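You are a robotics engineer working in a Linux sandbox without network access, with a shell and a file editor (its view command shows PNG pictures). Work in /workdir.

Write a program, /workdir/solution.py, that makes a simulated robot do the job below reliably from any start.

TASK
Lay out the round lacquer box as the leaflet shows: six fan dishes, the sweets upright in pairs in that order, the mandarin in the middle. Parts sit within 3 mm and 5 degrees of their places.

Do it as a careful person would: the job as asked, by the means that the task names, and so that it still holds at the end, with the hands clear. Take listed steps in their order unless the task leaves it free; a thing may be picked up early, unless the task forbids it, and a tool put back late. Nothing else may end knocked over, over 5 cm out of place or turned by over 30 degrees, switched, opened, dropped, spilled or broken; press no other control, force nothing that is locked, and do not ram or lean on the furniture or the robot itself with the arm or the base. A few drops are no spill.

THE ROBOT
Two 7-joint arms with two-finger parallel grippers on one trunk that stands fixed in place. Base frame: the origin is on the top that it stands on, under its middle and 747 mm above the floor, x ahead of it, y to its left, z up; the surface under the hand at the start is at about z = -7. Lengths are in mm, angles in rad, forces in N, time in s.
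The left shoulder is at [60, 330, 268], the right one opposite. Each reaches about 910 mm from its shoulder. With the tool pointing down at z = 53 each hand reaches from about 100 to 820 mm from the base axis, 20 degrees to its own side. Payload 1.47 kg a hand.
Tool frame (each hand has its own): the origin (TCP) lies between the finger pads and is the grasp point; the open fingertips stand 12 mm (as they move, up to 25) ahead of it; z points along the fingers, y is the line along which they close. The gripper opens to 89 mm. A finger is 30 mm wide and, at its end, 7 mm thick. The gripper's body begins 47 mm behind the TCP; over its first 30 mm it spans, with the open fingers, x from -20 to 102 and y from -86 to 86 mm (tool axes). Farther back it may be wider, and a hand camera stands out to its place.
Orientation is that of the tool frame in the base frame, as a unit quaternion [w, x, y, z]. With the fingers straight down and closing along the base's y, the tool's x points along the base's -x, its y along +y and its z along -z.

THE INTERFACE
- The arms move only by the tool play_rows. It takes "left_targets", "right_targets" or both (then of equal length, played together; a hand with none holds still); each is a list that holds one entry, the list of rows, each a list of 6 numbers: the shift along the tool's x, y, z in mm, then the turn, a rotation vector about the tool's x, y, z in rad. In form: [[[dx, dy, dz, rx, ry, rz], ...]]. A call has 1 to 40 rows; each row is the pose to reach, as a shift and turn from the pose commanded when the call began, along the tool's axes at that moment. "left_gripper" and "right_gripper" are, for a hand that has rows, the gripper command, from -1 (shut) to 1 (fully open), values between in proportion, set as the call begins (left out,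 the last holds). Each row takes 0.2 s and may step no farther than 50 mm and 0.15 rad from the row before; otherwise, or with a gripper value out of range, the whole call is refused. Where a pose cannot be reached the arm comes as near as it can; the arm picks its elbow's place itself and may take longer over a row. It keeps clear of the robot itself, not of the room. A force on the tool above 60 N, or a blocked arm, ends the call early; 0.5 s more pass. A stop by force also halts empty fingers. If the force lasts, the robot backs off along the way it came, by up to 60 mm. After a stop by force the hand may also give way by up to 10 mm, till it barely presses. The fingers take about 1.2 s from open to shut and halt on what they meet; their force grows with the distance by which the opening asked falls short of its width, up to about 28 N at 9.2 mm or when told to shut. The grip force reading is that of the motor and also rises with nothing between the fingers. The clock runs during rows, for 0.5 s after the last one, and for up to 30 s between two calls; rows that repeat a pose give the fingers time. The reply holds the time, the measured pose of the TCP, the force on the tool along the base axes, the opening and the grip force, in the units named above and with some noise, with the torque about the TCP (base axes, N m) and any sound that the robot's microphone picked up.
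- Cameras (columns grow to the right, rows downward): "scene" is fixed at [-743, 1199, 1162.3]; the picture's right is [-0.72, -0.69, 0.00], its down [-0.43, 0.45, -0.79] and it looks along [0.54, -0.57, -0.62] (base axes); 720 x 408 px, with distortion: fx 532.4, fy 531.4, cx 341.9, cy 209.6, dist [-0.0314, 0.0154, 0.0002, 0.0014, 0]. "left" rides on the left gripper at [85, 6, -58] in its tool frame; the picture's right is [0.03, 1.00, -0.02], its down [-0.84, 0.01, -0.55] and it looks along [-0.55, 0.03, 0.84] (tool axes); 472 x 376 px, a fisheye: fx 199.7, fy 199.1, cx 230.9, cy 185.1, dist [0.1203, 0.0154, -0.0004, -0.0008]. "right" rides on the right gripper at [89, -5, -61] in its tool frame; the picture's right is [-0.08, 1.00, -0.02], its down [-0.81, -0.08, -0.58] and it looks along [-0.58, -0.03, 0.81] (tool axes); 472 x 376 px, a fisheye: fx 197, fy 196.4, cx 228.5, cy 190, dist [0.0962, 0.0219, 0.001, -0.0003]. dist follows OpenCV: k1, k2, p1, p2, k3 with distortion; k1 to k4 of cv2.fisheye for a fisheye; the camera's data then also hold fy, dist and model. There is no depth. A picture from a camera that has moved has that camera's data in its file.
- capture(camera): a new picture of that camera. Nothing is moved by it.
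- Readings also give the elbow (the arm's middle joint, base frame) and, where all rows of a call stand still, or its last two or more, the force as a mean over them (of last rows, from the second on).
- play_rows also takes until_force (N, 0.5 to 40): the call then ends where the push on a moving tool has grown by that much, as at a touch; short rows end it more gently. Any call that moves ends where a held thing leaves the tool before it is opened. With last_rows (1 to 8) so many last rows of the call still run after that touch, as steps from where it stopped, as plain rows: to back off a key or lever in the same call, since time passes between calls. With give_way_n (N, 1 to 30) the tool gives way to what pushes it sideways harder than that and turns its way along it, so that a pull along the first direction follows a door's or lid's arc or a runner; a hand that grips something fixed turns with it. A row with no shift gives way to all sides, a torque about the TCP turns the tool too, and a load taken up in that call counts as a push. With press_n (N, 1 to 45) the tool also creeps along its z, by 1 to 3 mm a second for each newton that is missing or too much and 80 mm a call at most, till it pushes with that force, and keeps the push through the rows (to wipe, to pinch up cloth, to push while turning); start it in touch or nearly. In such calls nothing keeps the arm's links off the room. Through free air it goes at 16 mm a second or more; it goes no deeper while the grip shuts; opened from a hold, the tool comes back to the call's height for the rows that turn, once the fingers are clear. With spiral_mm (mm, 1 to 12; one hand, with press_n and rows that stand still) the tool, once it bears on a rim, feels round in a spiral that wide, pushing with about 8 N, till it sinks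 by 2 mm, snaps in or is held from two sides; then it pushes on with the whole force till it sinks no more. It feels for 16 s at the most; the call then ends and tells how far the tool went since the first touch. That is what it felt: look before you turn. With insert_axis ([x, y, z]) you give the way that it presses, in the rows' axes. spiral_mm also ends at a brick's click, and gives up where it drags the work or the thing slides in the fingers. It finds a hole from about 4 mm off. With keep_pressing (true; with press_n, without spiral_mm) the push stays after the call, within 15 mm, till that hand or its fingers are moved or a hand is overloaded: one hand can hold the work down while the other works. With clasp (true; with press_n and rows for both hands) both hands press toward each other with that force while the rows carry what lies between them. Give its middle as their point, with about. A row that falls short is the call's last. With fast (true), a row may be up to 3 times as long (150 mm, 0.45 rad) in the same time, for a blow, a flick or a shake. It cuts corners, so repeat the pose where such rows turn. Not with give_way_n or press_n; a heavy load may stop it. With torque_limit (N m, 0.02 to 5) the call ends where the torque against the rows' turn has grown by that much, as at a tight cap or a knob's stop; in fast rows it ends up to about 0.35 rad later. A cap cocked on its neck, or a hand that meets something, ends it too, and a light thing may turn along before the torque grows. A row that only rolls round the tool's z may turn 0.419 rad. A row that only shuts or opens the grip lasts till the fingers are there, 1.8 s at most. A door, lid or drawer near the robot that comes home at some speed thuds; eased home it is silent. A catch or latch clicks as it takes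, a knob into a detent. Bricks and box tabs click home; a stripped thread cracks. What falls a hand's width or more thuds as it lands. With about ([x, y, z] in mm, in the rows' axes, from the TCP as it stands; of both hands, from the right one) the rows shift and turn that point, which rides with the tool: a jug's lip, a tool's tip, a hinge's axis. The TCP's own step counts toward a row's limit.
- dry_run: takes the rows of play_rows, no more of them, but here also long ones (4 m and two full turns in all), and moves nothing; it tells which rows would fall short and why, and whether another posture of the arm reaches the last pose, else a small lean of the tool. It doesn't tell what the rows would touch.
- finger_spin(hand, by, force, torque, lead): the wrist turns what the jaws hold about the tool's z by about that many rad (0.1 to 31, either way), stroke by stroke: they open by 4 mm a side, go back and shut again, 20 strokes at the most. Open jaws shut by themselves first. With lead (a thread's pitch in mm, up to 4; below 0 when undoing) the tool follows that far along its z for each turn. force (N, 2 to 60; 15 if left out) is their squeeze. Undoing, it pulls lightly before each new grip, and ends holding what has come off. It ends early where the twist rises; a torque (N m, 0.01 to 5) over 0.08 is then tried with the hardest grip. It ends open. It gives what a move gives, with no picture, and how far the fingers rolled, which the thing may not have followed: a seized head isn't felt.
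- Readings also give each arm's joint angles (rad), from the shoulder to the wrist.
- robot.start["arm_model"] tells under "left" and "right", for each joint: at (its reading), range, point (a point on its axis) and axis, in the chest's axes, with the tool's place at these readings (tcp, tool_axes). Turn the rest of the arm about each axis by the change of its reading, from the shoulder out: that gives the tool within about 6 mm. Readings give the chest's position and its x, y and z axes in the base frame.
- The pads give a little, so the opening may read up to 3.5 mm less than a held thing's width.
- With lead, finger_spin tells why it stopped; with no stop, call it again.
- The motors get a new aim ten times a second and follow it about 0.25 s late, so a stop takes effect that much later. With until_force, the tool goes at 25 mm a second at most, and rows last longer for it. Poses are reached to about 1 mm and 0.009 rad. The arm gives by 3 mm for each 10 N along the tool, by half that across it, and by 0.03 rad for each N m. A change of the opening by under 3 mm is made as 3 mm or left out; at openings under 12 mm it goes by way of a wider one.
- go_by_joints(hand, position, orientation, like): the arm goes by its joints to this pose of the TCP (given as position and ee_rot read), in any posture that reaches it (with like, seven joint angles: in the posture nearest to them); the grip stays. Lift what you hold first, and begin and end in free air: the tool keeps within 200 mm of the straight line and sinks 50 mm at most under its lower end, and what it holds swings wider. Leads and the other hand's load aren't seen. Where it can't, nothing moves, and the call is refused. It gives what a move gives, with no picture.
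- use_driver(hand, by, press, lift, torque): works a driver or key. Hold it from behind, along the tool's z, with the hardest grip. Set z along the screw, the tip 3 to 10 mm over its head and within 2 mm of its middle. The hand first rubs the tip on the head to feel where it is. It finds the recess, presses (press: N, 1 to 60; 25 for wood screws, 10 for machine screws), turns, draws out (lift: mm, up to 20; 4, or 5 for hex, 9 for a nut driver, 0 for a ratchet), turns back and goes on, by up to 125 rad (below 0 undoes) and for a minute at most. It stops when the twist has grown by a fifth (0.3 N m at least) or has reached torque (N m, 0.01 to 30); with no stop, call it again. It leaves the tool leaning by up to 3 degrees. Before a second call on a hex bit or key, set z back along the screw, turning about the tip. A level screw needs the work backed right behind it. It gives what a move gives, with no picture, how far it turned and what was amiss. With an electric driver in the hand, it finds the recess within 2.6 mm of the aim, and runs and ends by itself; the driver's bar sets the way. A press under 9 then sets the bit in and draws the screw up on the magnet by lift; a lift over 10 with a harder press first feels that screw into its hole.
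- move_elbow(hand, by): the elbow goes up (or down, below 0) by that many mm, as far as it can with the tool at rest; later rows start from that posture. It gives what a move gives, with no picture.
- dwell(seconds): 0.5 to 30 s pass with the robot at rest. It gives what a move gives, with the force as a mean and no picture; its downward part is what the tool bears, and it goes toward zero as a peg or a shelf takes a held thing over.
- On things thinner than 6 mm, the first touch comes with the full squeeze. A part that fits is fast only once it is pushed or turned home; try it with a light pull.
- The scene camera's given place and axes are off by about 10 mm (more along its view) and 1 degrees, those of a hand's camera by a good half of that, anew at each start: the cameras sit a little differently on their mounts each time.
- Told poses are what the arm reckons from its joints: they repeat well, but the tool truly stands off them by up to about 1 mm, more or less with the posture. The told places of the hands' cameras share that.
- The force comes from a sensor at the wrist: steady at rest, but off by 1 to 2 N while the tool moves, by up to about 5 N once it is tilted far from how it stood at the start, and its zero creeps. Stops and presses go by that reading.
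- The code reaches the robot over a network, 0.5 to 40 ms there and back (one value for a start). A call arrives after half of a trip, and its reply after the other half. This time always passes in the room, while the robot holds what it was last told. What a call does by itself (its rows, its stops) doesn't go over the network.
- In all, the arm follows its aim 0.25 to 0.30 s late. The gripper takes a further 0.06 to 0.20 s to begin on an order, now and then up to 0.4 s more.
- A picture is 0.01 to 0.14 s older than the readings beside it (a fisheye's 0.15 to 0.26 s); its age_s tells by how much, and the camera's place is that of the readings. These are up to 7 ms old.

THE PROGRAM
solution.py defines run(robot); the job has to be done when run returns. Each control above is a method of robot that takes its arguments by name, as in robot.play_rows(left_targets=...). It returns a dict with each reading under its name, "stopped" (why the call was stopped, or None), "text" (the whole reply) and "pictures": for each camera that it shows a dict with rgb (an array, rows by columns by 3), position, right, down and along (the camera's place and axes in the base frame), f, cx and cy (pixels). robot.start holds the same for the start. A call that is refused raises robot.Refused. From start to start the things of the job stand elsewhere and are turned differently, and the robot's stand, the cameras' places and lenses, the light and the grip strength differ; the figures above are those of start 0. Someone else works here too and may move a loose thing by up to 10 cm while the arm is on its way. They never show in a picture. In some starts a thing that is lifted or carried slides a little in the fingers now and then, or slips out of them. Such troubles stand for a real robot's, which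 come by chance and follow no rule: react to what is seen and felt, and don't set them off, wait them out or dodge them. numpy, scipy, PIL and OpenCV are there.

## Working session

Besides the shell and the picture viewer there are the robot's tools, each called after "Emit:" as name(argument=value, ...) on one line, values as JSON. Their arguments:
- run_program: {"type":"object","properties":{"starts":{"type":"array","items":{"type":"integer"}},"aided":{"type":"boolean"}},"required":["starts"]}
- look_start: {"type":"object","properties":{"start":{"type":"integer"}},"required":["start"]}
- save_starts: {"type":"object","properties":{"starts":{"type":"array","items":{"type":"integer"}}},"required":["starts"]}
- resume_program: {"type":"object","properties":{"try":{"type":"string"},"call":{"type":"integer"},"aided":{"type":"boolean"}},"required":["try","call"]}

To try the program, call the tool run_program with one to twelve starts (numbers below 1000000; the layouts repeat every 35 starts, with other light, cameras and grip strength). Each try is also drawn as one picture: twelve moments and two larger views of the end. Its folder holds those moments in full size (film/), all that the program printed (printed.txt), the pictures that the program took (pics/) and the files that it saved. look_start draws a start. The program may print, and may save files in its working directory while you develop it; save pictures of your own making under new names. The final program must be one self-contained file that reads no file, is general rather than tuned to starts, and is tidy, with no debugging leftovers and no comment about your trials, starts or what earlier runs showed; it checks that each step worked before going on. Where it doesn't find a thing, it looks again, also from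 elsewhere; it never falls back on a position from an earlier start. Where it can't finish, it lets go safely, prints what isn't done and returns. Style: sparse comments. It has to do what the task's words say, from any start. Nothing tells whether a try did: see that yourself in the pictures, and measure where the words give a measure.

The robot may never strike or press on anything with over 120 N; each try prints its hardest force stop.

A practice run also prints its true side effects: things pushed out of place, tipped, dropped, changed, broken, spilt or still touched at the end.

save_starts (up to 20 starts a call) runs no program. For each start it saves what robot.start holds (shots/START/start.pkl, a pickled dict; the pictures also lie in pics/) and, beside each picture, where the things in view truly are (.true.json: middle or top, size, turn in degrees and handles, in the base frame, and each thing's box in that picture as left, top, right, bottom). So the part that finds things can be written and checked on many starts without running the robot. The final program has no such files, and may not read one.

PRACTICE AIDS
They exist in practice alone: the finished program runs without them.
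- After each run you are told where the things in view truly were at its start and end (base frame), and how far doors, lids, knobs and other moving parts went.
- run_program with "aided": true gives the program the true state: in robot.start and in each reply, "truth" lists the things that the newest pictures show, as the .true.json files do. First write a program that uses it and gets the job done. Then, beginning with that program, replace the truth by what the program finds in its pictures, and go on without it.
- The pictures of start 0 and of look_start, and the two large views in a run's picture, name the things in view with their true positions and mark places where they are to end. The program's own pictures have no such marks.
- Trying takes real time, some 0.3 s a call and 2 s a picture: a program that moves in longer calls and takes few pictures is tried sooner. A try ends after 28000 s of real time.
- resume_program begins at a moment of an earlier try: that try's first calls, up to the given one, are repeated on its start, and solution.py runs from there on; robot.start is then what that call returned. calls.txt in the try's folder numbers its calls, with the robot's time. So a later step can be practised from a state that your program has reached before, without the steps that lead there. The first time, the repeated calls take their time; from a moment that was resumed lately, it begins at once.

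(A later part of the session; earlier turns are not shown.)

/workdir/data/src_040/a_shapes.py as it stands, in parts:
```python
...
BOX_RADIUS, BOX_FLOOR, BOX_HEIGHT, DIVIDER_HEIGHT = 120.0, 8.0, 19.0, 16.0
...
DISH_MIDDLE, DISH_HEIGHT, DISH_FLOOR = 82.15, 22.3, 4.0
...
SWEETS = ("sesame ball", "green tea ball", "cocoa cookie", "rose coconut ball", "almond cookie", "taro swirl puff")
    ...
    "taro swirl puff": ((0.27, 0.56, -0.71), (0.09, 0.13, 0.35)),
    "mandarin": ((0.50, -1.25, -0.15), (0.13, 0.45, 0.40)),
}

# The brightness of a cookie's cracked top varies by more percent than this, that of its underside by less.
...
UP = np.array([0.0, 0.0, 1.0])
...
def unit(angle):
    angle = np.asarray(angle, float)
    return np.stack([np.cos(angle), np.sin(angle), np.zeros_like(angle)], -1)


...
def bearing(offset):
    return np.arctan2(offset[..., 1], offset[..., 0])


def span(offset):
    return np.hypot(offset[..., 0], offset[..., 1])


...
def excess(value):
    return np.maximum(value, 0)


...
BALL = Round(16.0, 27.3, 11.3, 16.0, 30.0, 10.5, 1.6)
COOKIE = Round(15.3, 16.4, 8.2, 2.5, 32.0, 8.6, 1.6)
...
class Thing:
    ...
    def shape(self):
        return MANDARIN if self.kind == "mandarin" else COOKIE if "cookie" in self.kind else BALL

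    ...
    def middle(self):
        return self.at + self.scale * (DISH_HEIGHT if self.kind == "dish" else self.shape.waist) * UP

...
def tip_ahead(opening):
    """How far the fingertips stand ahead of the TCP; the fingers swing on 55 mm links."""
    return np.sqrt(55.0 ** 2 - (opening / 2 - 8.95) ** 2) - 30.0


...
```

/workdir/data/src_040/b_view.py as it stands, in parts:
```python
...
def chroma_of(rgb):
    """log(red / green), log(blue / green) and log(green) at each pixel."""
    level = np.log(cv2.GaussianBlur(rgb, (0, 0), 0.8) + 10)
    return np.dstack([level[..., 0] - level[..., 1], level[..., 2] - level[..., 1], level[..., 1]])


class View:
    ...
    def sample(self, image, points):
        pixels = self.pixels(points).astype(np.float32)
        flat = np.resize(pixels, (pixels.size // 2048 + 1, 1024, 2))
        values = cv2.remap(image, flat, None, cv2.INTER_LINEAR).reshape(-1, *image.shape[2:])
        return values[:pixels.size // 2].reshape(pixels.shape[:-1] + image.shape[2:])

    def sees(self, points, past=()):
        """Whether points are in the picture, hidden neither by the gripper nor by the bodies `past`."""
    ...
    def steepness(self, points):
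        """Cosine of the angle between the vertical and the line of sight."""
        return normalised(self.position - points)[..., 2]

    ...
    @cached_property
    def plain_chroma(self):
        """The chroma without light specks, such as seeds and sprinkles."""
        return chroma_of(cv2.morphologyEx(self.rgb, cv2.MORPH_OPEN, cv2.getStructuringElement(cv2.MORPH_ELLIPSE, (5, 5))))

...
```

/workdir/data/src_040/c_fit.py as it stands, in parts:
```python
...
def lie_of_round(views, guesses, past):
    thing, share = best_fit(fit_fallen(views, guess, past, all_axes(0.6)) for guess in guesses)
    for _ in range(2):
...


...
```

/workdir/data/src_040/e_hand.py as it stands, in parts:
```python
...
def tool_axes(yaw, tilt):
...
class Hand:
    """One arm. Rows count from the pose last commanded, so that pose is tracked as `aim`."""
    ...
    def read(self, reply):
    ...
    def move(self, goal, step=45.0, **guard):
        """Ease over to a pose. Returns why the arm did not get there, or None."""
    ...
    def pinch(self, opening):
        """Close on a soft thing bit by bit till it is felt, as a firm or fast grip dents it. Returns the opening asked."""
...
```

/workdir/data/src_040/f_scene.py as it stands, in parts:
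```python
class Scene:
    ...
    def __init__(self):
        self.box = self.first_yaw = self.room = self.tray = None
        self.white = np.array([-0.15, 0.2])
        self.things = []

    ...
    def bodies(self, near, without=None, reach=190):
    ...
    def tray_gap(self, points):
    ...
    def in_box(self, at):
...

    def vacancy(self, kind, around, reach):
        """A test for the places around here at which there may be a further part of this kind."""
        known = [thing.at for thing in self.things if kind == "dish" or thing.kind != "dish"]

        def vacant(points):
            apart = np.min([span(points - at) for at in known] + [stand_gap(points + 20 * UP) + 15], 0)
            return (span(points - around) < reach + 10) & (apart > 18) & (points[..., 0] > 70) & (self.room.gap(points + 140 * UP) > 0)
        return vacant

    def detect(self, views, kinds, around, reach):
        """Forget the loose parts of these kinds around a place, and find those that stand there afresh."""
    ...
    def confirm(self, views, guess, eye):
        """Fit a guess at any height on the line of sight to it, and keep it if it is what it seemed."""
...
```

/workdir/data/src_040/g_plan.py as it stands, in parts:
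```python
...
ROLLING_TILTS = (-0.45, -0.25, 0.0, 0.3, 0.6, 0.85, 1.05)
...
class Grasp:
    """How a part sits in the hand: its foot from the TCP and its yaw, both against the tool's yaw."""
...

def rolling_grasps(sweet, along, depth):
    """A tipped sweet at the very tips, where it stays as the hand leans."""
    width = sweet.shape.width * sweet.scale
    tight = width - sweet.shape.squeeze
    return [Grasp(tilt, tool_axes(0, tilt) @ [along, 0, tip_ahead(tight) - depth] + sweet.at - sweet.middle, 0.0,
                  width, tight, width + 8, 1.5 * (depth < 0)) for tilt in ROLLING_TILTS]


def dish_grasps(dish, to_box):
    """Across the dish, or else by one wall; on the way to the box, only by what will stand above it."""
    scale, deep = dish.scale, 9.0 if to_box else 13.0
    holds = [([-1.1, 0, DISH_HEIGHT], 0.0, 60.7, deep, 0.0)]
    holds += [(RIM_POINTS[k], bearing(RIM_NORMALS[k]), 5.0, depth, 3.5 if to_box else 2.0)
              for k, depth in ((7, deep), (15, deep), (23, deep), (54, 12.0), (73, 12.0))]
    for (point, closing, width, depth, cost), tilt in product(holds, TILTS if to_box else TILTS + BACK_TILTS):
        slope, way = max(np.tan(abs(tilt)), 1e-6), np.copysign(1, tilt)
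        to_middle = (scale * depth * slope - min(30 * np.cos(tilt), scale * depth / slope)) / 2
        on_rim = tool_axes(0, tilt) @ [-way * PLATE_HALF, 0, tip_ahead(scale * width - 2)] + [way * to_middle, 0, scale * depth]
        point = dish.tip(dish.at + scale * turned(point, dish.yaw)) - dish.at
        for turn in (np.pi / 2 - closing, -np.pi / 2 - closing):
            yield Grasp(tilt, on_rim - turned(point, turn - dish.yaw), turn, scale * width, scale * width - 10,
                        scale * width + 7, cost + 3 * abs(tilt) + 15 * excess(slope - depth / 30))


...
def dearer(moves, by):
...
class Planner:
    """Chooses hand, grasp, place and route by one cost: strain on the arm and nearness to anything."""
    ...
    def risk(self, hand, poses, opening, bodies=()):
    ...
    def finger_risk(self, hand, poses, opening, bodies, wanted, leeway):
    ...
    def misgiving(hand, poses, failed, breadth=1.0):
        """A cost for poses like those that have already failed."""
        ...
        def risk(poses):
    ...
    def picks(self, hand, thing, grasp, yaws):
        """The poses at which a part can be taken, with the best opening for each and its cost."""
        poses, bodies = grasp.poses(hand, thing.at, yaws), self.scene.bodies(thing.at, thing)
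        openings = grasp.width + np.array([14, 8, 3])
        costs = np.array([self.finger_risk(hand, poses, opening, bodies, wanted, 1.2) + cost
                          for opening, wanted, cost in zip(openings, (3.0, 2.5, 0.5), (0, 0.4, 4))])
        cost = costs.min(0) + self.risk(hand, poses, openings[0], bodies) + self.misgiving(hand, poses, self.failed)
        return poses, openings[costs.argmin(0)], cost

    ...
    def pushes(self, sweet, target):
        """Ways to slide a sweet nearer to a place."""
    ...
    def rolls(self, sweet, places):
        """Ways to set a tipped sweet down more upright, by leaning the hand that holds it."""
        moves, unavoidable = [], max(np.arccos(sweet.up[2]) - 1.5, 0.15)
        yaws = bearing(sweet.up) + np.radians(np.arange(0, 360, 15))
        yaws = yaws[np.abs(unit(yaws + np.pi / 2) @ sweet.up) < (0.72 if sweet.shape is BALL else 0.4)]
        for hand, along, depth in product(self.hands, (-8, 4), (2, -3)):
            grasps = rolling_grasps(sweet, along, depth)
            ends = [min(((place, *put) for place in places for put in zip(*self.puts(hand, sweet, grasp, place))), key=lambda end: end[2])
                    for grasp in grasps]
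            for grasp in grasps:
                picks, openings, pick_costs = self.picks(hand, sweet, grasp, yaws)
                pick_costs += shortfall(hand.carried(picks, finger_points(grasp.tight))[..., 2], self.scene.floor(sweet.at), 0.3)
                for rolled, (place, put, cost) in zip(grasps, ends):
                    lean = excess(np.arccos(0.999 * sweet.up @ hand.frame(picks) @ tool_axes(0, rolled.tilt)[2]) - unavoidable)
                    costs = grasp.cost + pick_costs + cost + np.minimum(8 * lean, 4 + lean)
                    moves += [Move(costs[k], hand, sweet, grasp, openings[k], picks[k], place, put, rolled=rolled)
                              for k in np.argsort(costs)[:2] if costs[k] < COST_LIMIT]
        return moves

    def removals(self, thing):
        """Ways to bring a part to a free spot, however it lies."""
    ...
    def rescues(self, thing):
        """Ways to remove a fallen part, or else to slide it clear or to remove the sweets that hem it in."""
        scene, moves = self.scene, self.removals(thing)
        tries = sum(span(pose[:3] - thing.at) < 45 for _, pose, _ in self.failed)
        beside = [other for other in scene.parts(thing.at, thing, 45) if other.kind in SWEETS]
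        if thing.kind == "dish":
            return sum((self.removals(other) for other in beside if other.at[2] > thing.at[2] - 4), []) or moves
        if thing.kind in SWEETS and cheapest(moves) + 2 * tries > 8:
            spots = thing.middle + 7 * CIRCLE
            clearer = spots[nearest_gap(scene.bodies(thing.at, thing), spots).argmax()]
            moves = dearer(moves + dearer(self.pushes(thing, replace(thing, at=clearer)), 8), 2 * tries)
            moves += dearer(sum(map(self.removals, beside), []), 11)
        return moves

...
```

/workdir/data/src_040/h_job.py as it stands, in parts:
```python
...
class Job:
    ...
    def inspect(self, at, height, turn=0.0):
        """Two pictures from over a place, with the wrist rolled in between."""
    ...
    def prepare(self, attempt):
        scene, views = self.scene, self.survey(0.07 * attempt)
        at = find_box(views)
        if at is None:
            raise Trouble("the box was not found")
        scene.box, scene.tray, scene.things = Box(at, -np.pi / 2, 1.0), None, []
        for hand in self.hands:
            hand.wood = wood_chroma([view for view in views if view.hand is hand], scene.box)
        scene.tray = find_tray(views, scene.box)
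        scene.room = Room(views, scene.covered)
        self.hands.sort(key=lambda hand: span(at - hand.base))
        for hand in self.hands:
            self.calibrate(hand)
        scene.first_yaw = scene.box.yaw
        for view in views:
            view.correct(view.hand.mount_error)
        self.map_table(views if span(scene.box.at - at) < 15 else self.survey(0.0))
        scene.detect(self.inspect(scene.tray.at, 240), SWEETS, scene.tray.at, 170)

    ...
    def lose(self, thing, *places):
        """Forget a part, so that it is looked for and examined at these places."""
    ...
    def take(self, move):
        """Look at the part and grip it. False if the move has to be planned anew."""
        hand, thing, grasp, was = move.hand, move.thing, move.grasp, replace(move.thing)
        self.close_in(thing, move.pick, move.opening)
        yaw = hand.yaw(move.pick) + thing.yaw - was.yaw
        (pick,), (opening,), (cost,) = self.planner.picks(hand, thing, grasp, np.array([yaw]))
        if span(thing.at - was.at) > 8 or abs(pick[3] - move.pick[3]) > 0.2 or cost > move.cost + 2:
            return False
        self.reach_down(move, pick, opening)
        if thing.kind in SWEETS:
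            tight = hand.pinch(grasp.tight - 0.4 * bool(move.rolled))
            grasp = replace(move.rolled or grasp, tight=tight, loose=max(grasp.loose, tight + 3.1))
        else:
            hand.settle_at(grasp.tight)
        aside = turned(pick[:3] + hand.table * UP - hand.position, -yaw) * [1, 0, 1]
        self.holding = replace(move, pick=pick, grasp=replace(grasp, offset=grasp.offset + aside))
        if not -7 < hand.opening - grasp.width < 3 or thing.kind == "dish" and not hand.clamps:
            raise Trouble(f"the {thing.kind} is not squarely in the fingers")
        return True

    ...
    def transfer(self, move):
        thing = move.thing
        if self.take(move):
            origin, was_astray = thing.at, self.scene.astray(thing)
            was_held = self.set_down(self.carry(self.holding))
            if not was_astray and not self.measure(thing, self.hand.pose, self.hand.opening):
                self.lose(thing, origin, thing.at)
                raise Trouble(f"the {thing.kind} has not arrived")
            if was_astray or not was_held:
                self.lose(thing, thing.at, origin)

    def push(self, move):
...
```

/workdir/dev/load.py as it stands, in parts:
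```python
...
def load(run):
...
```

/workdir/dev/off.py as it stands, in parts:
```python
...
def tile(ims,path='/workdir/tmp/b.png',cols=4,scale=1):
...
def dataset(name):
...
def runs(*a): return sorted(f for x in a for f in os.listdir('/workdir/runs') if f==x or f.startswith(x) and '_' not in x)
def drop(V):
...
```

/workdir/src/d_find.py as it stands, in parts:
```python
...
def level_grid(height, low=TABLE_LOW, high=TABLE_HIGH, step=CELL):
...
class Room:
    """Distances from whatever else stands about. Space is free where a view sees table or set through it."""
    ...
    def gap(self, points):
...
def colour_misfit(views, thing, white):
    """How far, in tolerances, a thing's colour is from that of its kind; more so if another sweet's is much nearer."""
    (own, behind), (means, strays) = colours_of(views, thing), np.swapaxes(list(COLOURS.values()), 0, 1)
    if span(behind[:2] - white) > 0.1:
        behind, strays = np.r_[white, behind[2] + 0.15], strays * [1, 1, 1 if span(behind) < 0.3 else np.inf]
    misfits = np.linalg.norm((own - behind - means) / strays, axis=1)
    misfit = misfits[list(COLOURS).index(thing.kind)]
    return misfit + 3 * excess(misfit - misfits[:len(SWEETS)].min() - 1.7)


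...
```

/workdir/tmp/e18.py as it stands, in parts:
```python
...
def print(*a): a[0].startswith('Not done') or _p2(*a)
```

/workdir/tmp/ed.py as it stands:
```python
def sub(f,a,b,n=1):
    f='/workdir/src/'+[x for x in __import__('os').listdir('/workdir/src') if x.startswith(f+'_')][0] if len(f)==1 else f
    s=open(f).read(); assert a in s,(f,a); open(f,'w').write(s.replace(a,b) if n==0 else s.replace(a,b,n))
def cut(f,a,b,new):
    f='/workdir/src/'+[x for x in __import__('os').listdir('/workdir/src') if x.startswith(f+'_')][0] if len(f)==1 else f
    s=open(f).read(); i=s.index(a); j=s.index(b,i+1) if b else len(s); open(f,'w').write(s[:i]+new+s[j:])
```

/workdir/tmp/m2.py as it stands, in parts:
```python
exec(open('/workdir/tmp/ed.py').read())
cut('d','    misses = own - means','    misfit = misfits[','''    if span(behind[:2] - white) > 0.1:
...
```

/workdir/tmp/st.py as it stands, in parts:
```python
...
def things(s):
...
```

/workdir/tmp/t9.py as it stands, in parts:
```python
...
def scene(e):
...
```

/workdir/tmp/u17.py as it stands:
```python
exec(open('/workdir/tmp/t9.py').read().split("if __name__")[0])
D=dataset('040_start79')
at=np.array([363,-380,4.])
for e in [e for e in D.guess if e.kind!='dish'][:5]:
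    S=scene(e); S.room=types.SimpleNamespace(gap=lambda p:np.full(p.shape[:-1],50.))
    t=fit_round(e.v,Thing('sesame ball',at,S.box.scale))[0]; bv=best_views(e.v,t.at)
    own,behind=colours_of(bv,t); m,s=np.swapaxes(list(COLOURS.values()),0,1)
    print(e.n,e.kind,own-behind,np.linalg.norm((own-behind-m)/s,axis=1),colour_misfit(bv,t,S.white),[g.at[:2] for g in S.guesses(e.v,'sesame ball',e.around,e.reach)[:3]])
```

```bash
cd /workdir && python - <<'E'
exec(open('tmp/ed.py').read())
sub('d','misfits = np.linalg.norm((own - behind - means) / strays, axis=1)','misfits = np.linalg.norm((np.maximum(own - behind, [-9, LEAST_BLUE, -9]) - means) / strays, axis=1)')
sub('a','''    "mandarin": ((0.50, -1.25, -0.15), (0.13, 0.45, 0.40)),
}
''','''    "mandarin": ((0.50, -1.10, -0.15), (0.13, 0.35, 0.40)),
}
LEAST_BLUE = -1.1
''')
E
./mk; python tmp/u17.py; cat > tmp/u18.py <<'E'
exec(open('/workdir/tmp/t9.py').read().split("if __name__")[0])
ims=[]
for name,pts in (('040_start79',[(272,600),(269,538)]),('040_start77',[(545,162),(425,-144),(204,561)]),('040_start73',[(192,-455)])):
    D=dataset(name); e=D.detect[2]; S=scene(e); V=D.detect[0].v
    R=Room(V,S.covered); print([R.gap(np.array([[*p,z] for z in (0,4,12.)])) for p in pts])
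    g=level_grid(0); w=sum(v.sees(g)*v.steepness(g)**8 for v in V)+1e-9; im=sum(v.sample(v.rgb,g)*(v.sees(g)*v.steepness(g)**8)[...,None] for v in V)/w[...,None]
    m=R.gap(g)<0; im[m^ndimage.binary_erosion(m)]=(0,255,0); ims.append(cv2.resize(im,None,fx=2,fy=2)[:400]); drop(V)
tile(ims,cols=1)
E
python tmp/u18.py;  cat runs/03[5-9]*/notes.txt | awk '$2=="track" && $4=="True" && $3!="dish" && $6+0>0 && $6 !~ /E/ {n[$3]++; if($6>m[$3]) m[$3]=$6; if($6>4) b[$3]++} END{for(k in n) print k,n[k],m[k],b[k]}'
```

```text
2318 solution.py
127 sesame ball [ 0.24 -1.79 -0.44] [ 4.92  8.23  4.71 17.82 27.78 18.1   2.92] 1.873611085644464 [array([ 363.04, -382.89]), array([ 253.5, -390.9]), array([ 273.85, -354.65])]
144 sesame ball [ 0.26 -2.06 -0.45] [ 6.17  9.29  5.15 20.25 32.31 20.18  3.39] 1.9671665504199973 [array([ 363.49, -378.47]), array([ 321.13, -500.34]), array([ 208.58, -407.17])]
144 cocoa cookie [ 0.26 -2.06 -0.45] [ 6.17  9.29  5.15 20.25 32.31 20.18  3.39] 1.9671665504199973 [array([ 363.49, -378.47]), array([ 321.13, -500.34]), array([ 208.58, -407.17])]
168 sesame ball [0. 0. 0.] [4.18 4.16 6.21 4.49 2.8  5.63 4.98] 228.0143745742319 [array([459.9 , -91.21]), array([ 294.29, -130.19]), array([332.55, -57.5 ])]
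185 sesame ball [ 0.27 -2.17 -0.55] [ 6.69  9.71  5.28 21.22 34.1  20.99  3.68] 2.0929713473291076 [array([ 363.72, -378.39]), array([ 381.7 , -222.41]), array([ 237.95, -385.11])]
[array([-9.66, -9.66, -9.66]), array([-9.75, -9.75, -9.52])]
[array([-37.  , -35.09, -30.67]), array([53.15, 53.45, 54.63]), array([13.  , 14.21, 18.14])]
[array([138.88, 139.  , 139.46])]
rose 725 3.90 
cocoa 882 2.53 
almon 877 4.18 3
sesam 845 5.91 7
manda 81 2.63 
green 763 3.02 
taro 684 4.04 2
```

View /workdir/tmp/b.png

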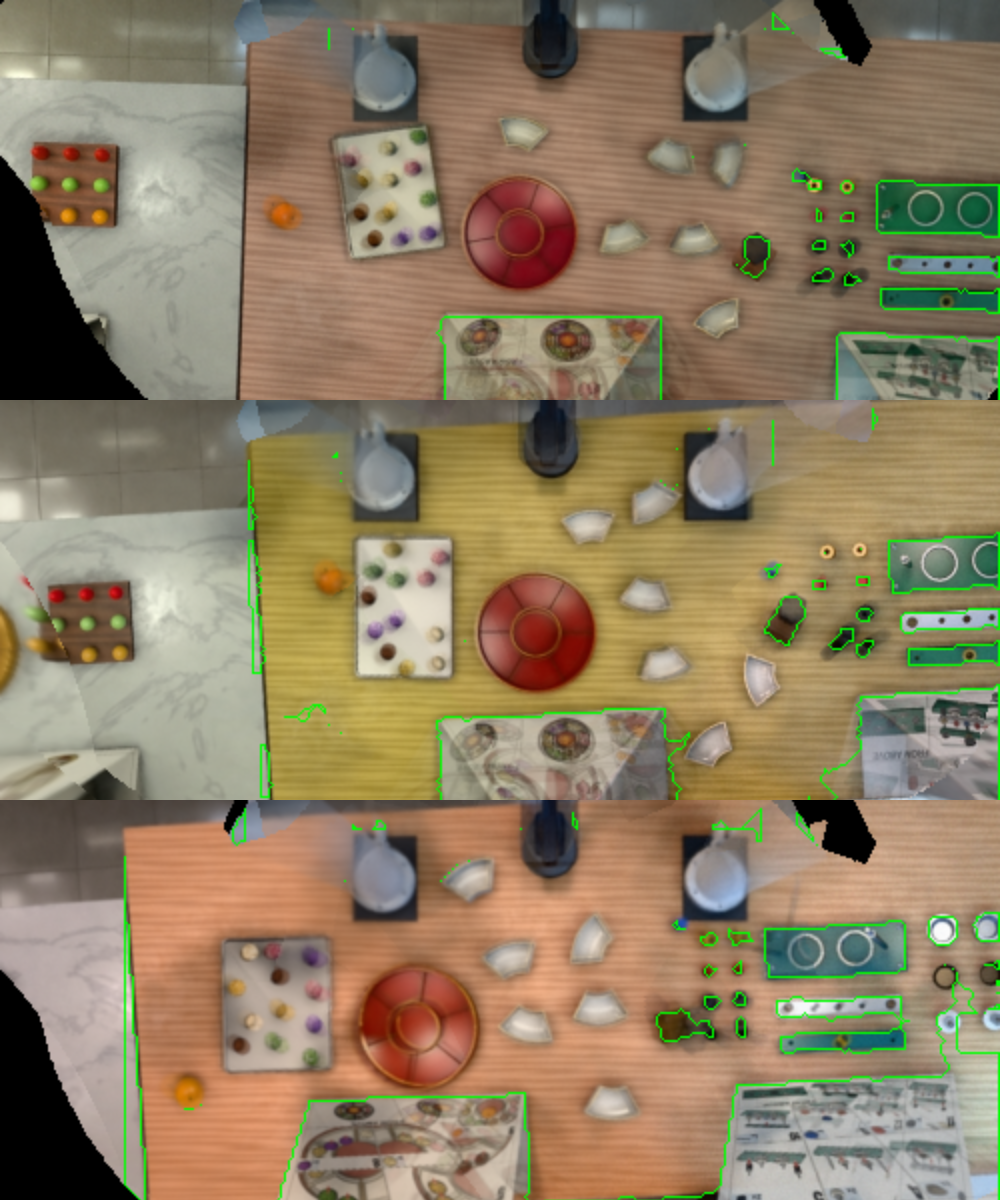

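```bash
cd /workdir && python - <<'E'
exec(open('tmp/ed.py').read())
sub('f','self.box = self.first_yaw = self.room = self.tray = None','self.box = self.tray = self.room = self.first_yaw = self.first_room = None')
sub('f','''            return (span(points - around) < reach + 10) & (apart > 18) & (points[..., 0] > 70) & (self.room.gap(points + 140 * UP) > 0)
''','''            free = (span(points - around) < reach + 10) & (apart > 18) & (points[..., 0] > 70)
            return free & (self.in_rolling_range(points) if kind in SWEETS else self.room.gap(points + 140 * UP) > 0)
''')
sub('f','''    def vacancy(self''','''    def in_rolling_range(self, points):
        """Whether a sweet can have got to these places; what stood there from the first is something else."""
        distance = np.minimum(span(points - self.box.at) - BOX_RADIUS, self.tray_gap(points))
        return (distance < 220) & (self.first_room.gap(points * [1, 1, 0]) > 0)

    def vacancy(self''')
sub('h','''        scene.first_yaw = scene.box.yaw
''','')
sub('h','''        scene.detect(self.inspect(scene.tray.at, 240)''','''        scene.first_yaw, scene.first_room = scene.box.yaw, scene.room
        scene.detect(self.inspect(scene.tray.at, 240)''')
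sub('h','''            if was_astray or not was_held:
                self.lose(thing, thing.at, origin)
''','''            if was_astray and not was_held:
                self.lose(thing, origin, thing.at)
            elif was_astray or not was_held:
                self.lose(thing, thing.at, origin)
''')
cut('g','def rolling_grasps','def dish_grasps','''def tip_grasps(sweet, along, depth, tilts, width=None):
    """A fallen sweet at the very tips, which reach to `depth` below its middle; it stays there as the hand leans."""
    width = width or np.sqrt((sweet.shape.width * sweet.scale) ** 2 - 4 * min(depth, 0) ** 2)
    tight = width - sweet.shape.squeeze - 0.4
    return [Grasp(tilt, tool_axes(0, tilt) @ [along, 0, tip_ahead(tight) - depth] + sweet.at - sweet.middle, 0.0,
                  width, tight, width + 8, excess(-depth) / 3) for tilt in tilts]


def fallen_holds(sweet):
    """Yaws with their grasps: about its middle, or else by what stands above the rim of a dish."""
    yaws = bearing(sweet.up) + np.radians(np.arange(0, 360, 15))
    slant, is_ball = np.abs(unit(yaws + np.pi / 2) @ sweet.up), sweet.shape is BALL
    for along, depth in product((-8, 4), (2, -3)):
        yield yaws[slant < (0.72 if is_ball else 0.4)], tip_grasps(sweet, along, depth, ROLLING_TILTS)
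    depth = np.clip(sweet.middle[2] - (BOX_FLOOR + DISH_HEIGHT) * sweet.scale - 0.8, -8, 2)
    if is_ball:
        yield yaws[slant < 0.72], tip_grasps(sweet, 0, depth, [0.0])
    elif slant.max() > 0.9:
        yield yaws[slant > 0.99 * slant.max()], tip_grasps(sweet, 0, depth - 1, [0.0, 0.2], COOKIE.height * sweet.scale + 1)


''')
sub('g','''        yaws = bearing(sweet.up) + np.radians(np.arange(0, 360, 15))
        yaws = yaws[np.abs(unit(yaws + np.pi / 2) @ sweet.up) < (0.72 if sweet.shape is BALL else 0.4)]
        for hand, along, depth in product(self.hands, (-8, 4), (2, -3)):
            grasps = rolling_grasps(sweet, along, depth)
''','''        for hand, (yaws, grasps) in product(self.hands, fallen_holds(sweet)):
''')
sub('g','''        cost = costs.min(0) + self.risk(hand, poses, openings[0], bodies) + self.misgiving(hand, poses, self.failed)
''','''        cost = (costs.min(0) + self.finger_risk(hand, poses, grasp.width, bodies, 0.0, 1.0)
                + self.risk(hand, poses, openings[0], bodies) + self.misgiving(hand, poses, self.failed))
''')
sub('g','''dearer(self.pushes(thing, replace(thing, at=clearer)), 8)''','''dearer(self.pushes(thing, replace(thing, at=clearer)), 2 if tries % 2 else 8)''')
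sub('h','hand.pinch(grasp.tight - 0.4 * bool(move.rolled))','hand.pinch(grasp.tight)')
E
./mk; grep -n "def scene" -A8 tmp/t9.py tmp/v3.py | head -30; ls -t tmp/u*.py | xargs grep -l rescues
```

```text
2337 solution.py
tmp/t9.py:3:def scene(e):
tmp/t9.py-4-    S=Scene(); S.box=e.box; S.tray=e.past[0]; S.things=[replace(t,up=np.array(getattr(t,'up',UP))) for t in e.things]; S.white=e.white; S.room=types.SimpleNamespace(gap=lambda p:np.full(p.shape[:-1],99.0)); return S
tmp/t9.py-5-if __name__=='__main__':
tmp/t9.py-6-  for name in ('034_start20','034_start31'):
tmp/t9.py-7-    D=dataset(name)
tmp/t9.py-8-    for e in D.detect:
tmp/t9.py-9-        if e.kind!='dish' and e.reach==150:
tmp/t9.py-10-            S=scene(e); t=time.time(); G=S.guesses(e.v,e.kind,e.around,170)
tmp/t9.py-11-            print(name,e.n,e.kind[:5],e.around,f'{time.time()-t:.1f}',[f'{g.at[:2].round()} {g.belief:.2f} {unlikeness(e.v,g,S.white):.1f}' for g in G[:4]],[(t['centre'][:2],t['tilt']) for t in e.v[0].truth if e.kind in t['name']])
```

```bash
cd /workdir && sed -i 's/99.0)); return S/99.0)); S.first_room=S.room; return S/' tmp/t9.py && cat > tmp/u19.py <<'E'
exec(open('/workdir/tmp/t9.py').read().split("if __name__")[0])
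from multiprocessing import Pool
st=pickle.load(open('/workdir/shots/1/start.pkl','rb'))
def work(name):
    cv2.setNumThreads(1); D=dataset(name); out=[]
    N=[l for l in open(f'/workdir/runs/{name}/notes.txt') if 'CONFIRM' in l]
    for e,l in zip(D.confirm,N):
        if e.was.kind=='dish' or ' True ' not in l or '(' in l.split('lean')[0] or len(out)>=7: continue
        S=scene(e)
        if not S.in_box(e.was.at): continue
        n=len(S.things); S.confirm(e.v,e.was,e.eye); drop(e.v)
        if len(S.things)==n: out.append(f'{name} {e.n} rejected'); continue
        t=S.things[-1]; H=[Hand(types.SimpleNamespace(start=st),k) for k in ('right','left')]; P=Planner(S,H); t0=time.time()
        M=sorted(P.removals(t),key=lambda m:m.cost); seen={}
        for m in M: seen.setdefault((round(m.grasp.width/t.scale,1)),m)
        out.append(f"{name[9:]}p{e.n} {t.kind[:4]} lean{np.degrees(np.arccos(t.up[2])):.0f} z{t.middle[2]/t.scale:.1f} {time.time()-t0:.0f}s: "+' | '.join(f"w{w} c{m.cost:.1f} t{m.grasp.tilt}>{m.rolled and m.rolled.tilt}" for w,m in seen.items()))
    return out
if __name__=='__main__':
    with Pool(2) as p: print('\n'.join(sum(p.map(work,runs(*sys.argv[1:]),1),[])))
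E
time python tmp/u19.py 040_start72 040_start76 040_start81 040_start73
```

```text
72p210 coco lean64 z28.5 1s: w31.3 c8.2 t0.0>-0.45
72p218 coco lean64 z28.5 1s: w31.3 c8.5 t0.0>-0.45
72p226 coco lean65 z28.5 1s: w31.3 c8.8 t0.0>-0.45
72p234 coco lean65 z28.5 1s: w31.3 c7.8 t0.0>-0.45
72p264 rose lean0 z23.3 2s: 
72p289 rose lean0 z23.3 2s: w29.3 c10.1 t0.85>0.85
72p329 rose lean0 z23.3 2s: 
73p213 rose lean0 z38.6 0s: w30.0 c0.3 t0.0>None
73p241 almo lean90 z27.3 1s: w31.5 c6.9 t0.0>1.05 | w17.4 c7.8 t0.0>0.0
73p438 almo lean90 z27.3 1s: w17.4 c8.0 t0.0>0.2 | w31.5 c8.4 t0.0>1.05
73p817 almo lean90 z27.3 1s: w31.5 c4.8 t0.0>1.05 | w17.4 c7.1 t0.0>0.0
73p842 almo lean90 z27.3 1s: w17.4 c8.4 t0.0>0.0 | w31.5 c9.7 t0.3>1.05
73p917 almo lean90 z27.3 1s: w17.4 c8.7 t0.0>0.0 | w31.5 c9.6 t0.6>1.05
73p931 almo lean90 z27.3 1s: w31.5 c5.6 t0.0>1.05 | w17.4 c7.4 t0.0>0.2 | w32.0 c9.3 t0.85>1.05
76p208 gree lean0 z42.3 0s: w30.0 c0.4 t0.0>None
76p248 rose lean85 z28.0 1s: w29.3 c4.2 t0.0>1.05 | w30.0 c9.2 t0.85>1.05
76p263 rose lean85 z28.0 1s: w29.3 c3.8 t0.0>1.05 | w30.0 c9.3 t0.85>1.05
76p288 rose lean85 z28.0 1s: w29.3 c3.8 t0.0>1.05
76p313 rose lean74 z28.0 1s: w29.3 c2.4 t0.0>1.05 | w30.0 c9.0 t0.85>1.05
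76p338 rose lean85 z28.0 1s: w29.3 c3.9 t0.0>1.05
76p363 rose lean85 z28.0 1s: w29.3 c3.9 t0.0>1.05
81p133 sesa lean106 z28.0 1s: w29.4 c6.1 t0.0>-0.45
81p160 sesa lean117 z28.0 1s: w30.0 c0.7 t1.05>-0.45 | w29.4 c1.0 t1.05>-0.45
81p190 sesa lean96 z28.0 1s: w29.4 c6.4 t0.3>1.05 | w30.0 c9.8 t0.85>1.05
81p215 sesa lean96 z28.0 1s: w29.4 c6.5 t0.3>1.05 | w30.0 c9.4 t0.6>1.05
81p240 sesa lean85 z28.0 1s: w30.0 c6.0 t0.6>1.05 | w29.4 c6.0 t0.6>1.05
81p307 coco lean0 z16.2 0s: w32.0 c0.3 t0.0>None
81p370 taro lean138 z28.0 1s: w29.4 c6.1 t0.0>1.05 | w30.0 c6.4 t0.85>-0.45
real	0m28.789s
user	0m51.056s
sys	0m0.989s
```

```bash
cd /workdir && python - <<'E'
exec(open('tmp/ed.py').read())
sub('g','tight = width - sweet.shape.squeeze - 0.4\n','tight = width - sweet.shape.squeeze - (0.4 if depth > 0 else 0.7)\n')
sub('g','''    if is_ball:
        yield yaws[slant < 0.72], tip_grasps(sweet, 0, depth, [0.0])
    elif slant.max() > 0.9:
        yield yaws[slant > 0.99 * slant.max()], tip_grasps(sweet, 0, depth - 1, [0.0, 0.2], COOKIE.height * sweet.scale + 1)
''','''    for along in (-11, 11):
        if is_ball:
            yield yaws[slant < 0.72], tip_grasps(sweet, along, depth, [0.0])
        elif slant.max() > 0.9:
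            yield yaws[slant > 0.99 * slant.max()], tip_grasps(sweet, along / 2, depth - 1, [0.0], COOKIE.height * sweet.scale + 1)
''')
E
./mk; python tmp/u19.py 040_start72 040_start73 | cut -c1-120; cat tmp/e16.py | head -3
```

```text
2338 solution.py
72p210 coco lean64 z28.5 1s: w31.3 c8.1 t0.0>-0.45
72p218 coco lean64 z28.5 1s: w31.3 c8.5 t0.0>-0.45
72p226 coco lean65 z28.5 1s: w31.3 c8.7 t0.0>-0.45
72p234 coco lean65 z28.5 1s: w31.3 c7.7 t0.0>-0.45
72p264 rose lean0 z23.3 2s: w25.6 c4.6 t0.0>0.0
72p289 rose lean0 z23.3 2s: w29.3 c9.9 t0.85>0.85
72p329 rose lean0 z23.3 2s: w25.6 c6.7 t0.0>0.0
73p213 rose lean0 z38.6 0s: w30.0 c0.3 t0.0>None
73p241 almo lean90 z27.3 1s: w31.5 c6.7 t0.0>1.05 | w17.4 c7.8 t0.0>0.0
73p438 almo lean90 z27.3 1s: w17.4 c8.0 t0.0>0.0 | w31.5 c8.2 t0.0>1.05
73p817 almo lean90 z27.3 1s: w31.5 c4.7 t0.0>1.05 | w17.4 c7.1 t0.0>0.0
73p842 almo lean90 z27.3 1s: w17.4 c8.4 t0.0>0.0 | w31.5 c9.7 t0.3>1.05
73p917 almo lean90 z27.3 1s: w17.4 c8.7 t0.0>0.0 | w31.5 c9.6 t0.6>1.05
73p931 almo lean90 z27.3 1s: w31.5 c5.5 t0.0>1.05 | w17.4 c7.4 t0.0>0.0 | w32.0 c9.3 t0.85>1.05
_P_DISH, _P_SWEET = 0.5, 0.5
_carry = Job.carry
def _sab(self, move):
```

```bash
cd /workdir && cat > tmp/u20.py <<'E'
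exec(open('/workdir/tmp/t9.py').read().split("if __name__")[0])
D=dataset('040_start77'); k=0
for e in D.confirm:
    g=e.was
    if g.kind=='dish': continue
    near=span(g.at-[425,-144,0])<20
    k+=not near
    if not near and k>6 or e.n>500: continue
    S=scene(e); V=e.v; past, sight = S.bodies(g.at, None, 130), (e.eye - g.middle) / (e.eye - g.middle)[2]
    G=[g]+[replace(g, at=g.at + (h - g.at[2]) * sight, up=UP) for h in range(0, 46, 5)]; o=[]
    for mode in range(3):
        for v in V:
            if mode: v.__dict__['plain_chroma']=chroma_of(cv2.morphologyEx(v.rgb,cv2.MORPH_CLOSE,cv2.getStructuringElement(cv2.MORPH_ELLIPSE,(7,7) if mode==1 else (11,11))))
        t,sh=lie_of_round(V,G,past); o.append(f'{t.at.round()} {sh:.2f}')
    print(e.n,near,g.at.round(),*o); drop(V)
E
python tmp/u20.py
```

```text
144 False [ 304. -186.   -0.] [ 305. -184.    9.] 0.29 [ 304. -184.    7.] 0.30 [ 303. -181.   11.] 0.28
149 False [ 404. -178.   -0.] [ 395. -178.   34.] 0.23 [ 403. -177.    2.] 0.27 [ 399. -180.   30.] 0.25
154 False [ 441. -121.   12.] [ 443. -122.    0.] 0.35 [ 444. -122.   -2.] 0.33 [ 441. -121.    0.] 0.29
161 False [ 282. -175.   -0.] [ 284. -178.   25.] 0.21 [ 287. -178.   33.] 0.22 [ 286. -178.   35.] 0.22
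166 False [ 264. -406.   -0.] [ 259. -400.   14.] 0.32 [ 266. -406.   -3.] 0.38 [ 258. -401.   11.] 0.33
171 False [ 159. -329.    0.] [ 157. -332.   -6.] 0.38 [ 159. -330.   -2.] 0.33 [ 162. -325.    2.] 0.34
178 True [ 428. -142.   -0.] [ 427. -142.    3.] 0.34 [ 424. -138.    8.] 0.25 [ 428. -145.    6.] 0.58
223 True [ 428. -135.    0.] [ 428. -134.   -3.] 0.35 [ 430. -138.   -3.] 0.31 [ 428. -133.   20.] 0.33
254 True [ 427. -139.    0.] [ 424. -133.    9.] 0.27 [ 425. -133.    1.] 0.33 [ 424. -136.   12.] 0.32
295 True [ 424. -137.   -0.] [ 423. -135.   -1.] 0.31 [ 423. -134.   -0.] 0.37 [ 424. -139.   10.] 0.33
313 True [ 429. -144.   -0.] [ 426. -143.    2.] 0.37 [ 426. -144.    3.] 0.40 [ 427. -145.    5.] 0.55
358 True [ 428. -135.   -0.] [ 428. -133.    1.] 0.40 [ 429. -134.   -2.] 0.35 [ 428. -134.   11.] 0.31
370 True [ 427. -143.   -0.] [ 428. -141.    3.] 0.33 [ 410. -119.   40.] 0.25 [ 428. -145.    6.] 0.60
480 True [ 427. -140.    0.] [ 425. -142.    3.] 0.32 [ 426. -145.    4.] 0.44 [ 427. -145.    4.] 0.52
```

```bash
cd /workdir && ls && cat mk && wc -l src/*.py && ls runs 2>/dev/null | tail -5; ls -d */ 
```

```text
data
dev
mk
nt
pics
runs
sb
shots
solution.py
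src
start0
tmp
#!/bin/bash
cd /workdir; if [ "$1" = final ]; then cat src/*.py > solution.py; else cat src/*.py dev/rec.py $1 > solution.py; fi; python -c "import solution" && wc -l solution.py
   295 src/a_shapes.py
    88 src/b_view.py
   257 src/c_fit.py
   266 src/d_find.py
   202 src/e_hand.py
   176 src/f_scene.py
   398 src/g_plan.py
   531 src/h_job.py
  2213 total
040_start79
040_start81
041_start13
041_start27
041_start8
data/
dev/
pics/
runs/
shots/
src/
start0/
tmp/
```

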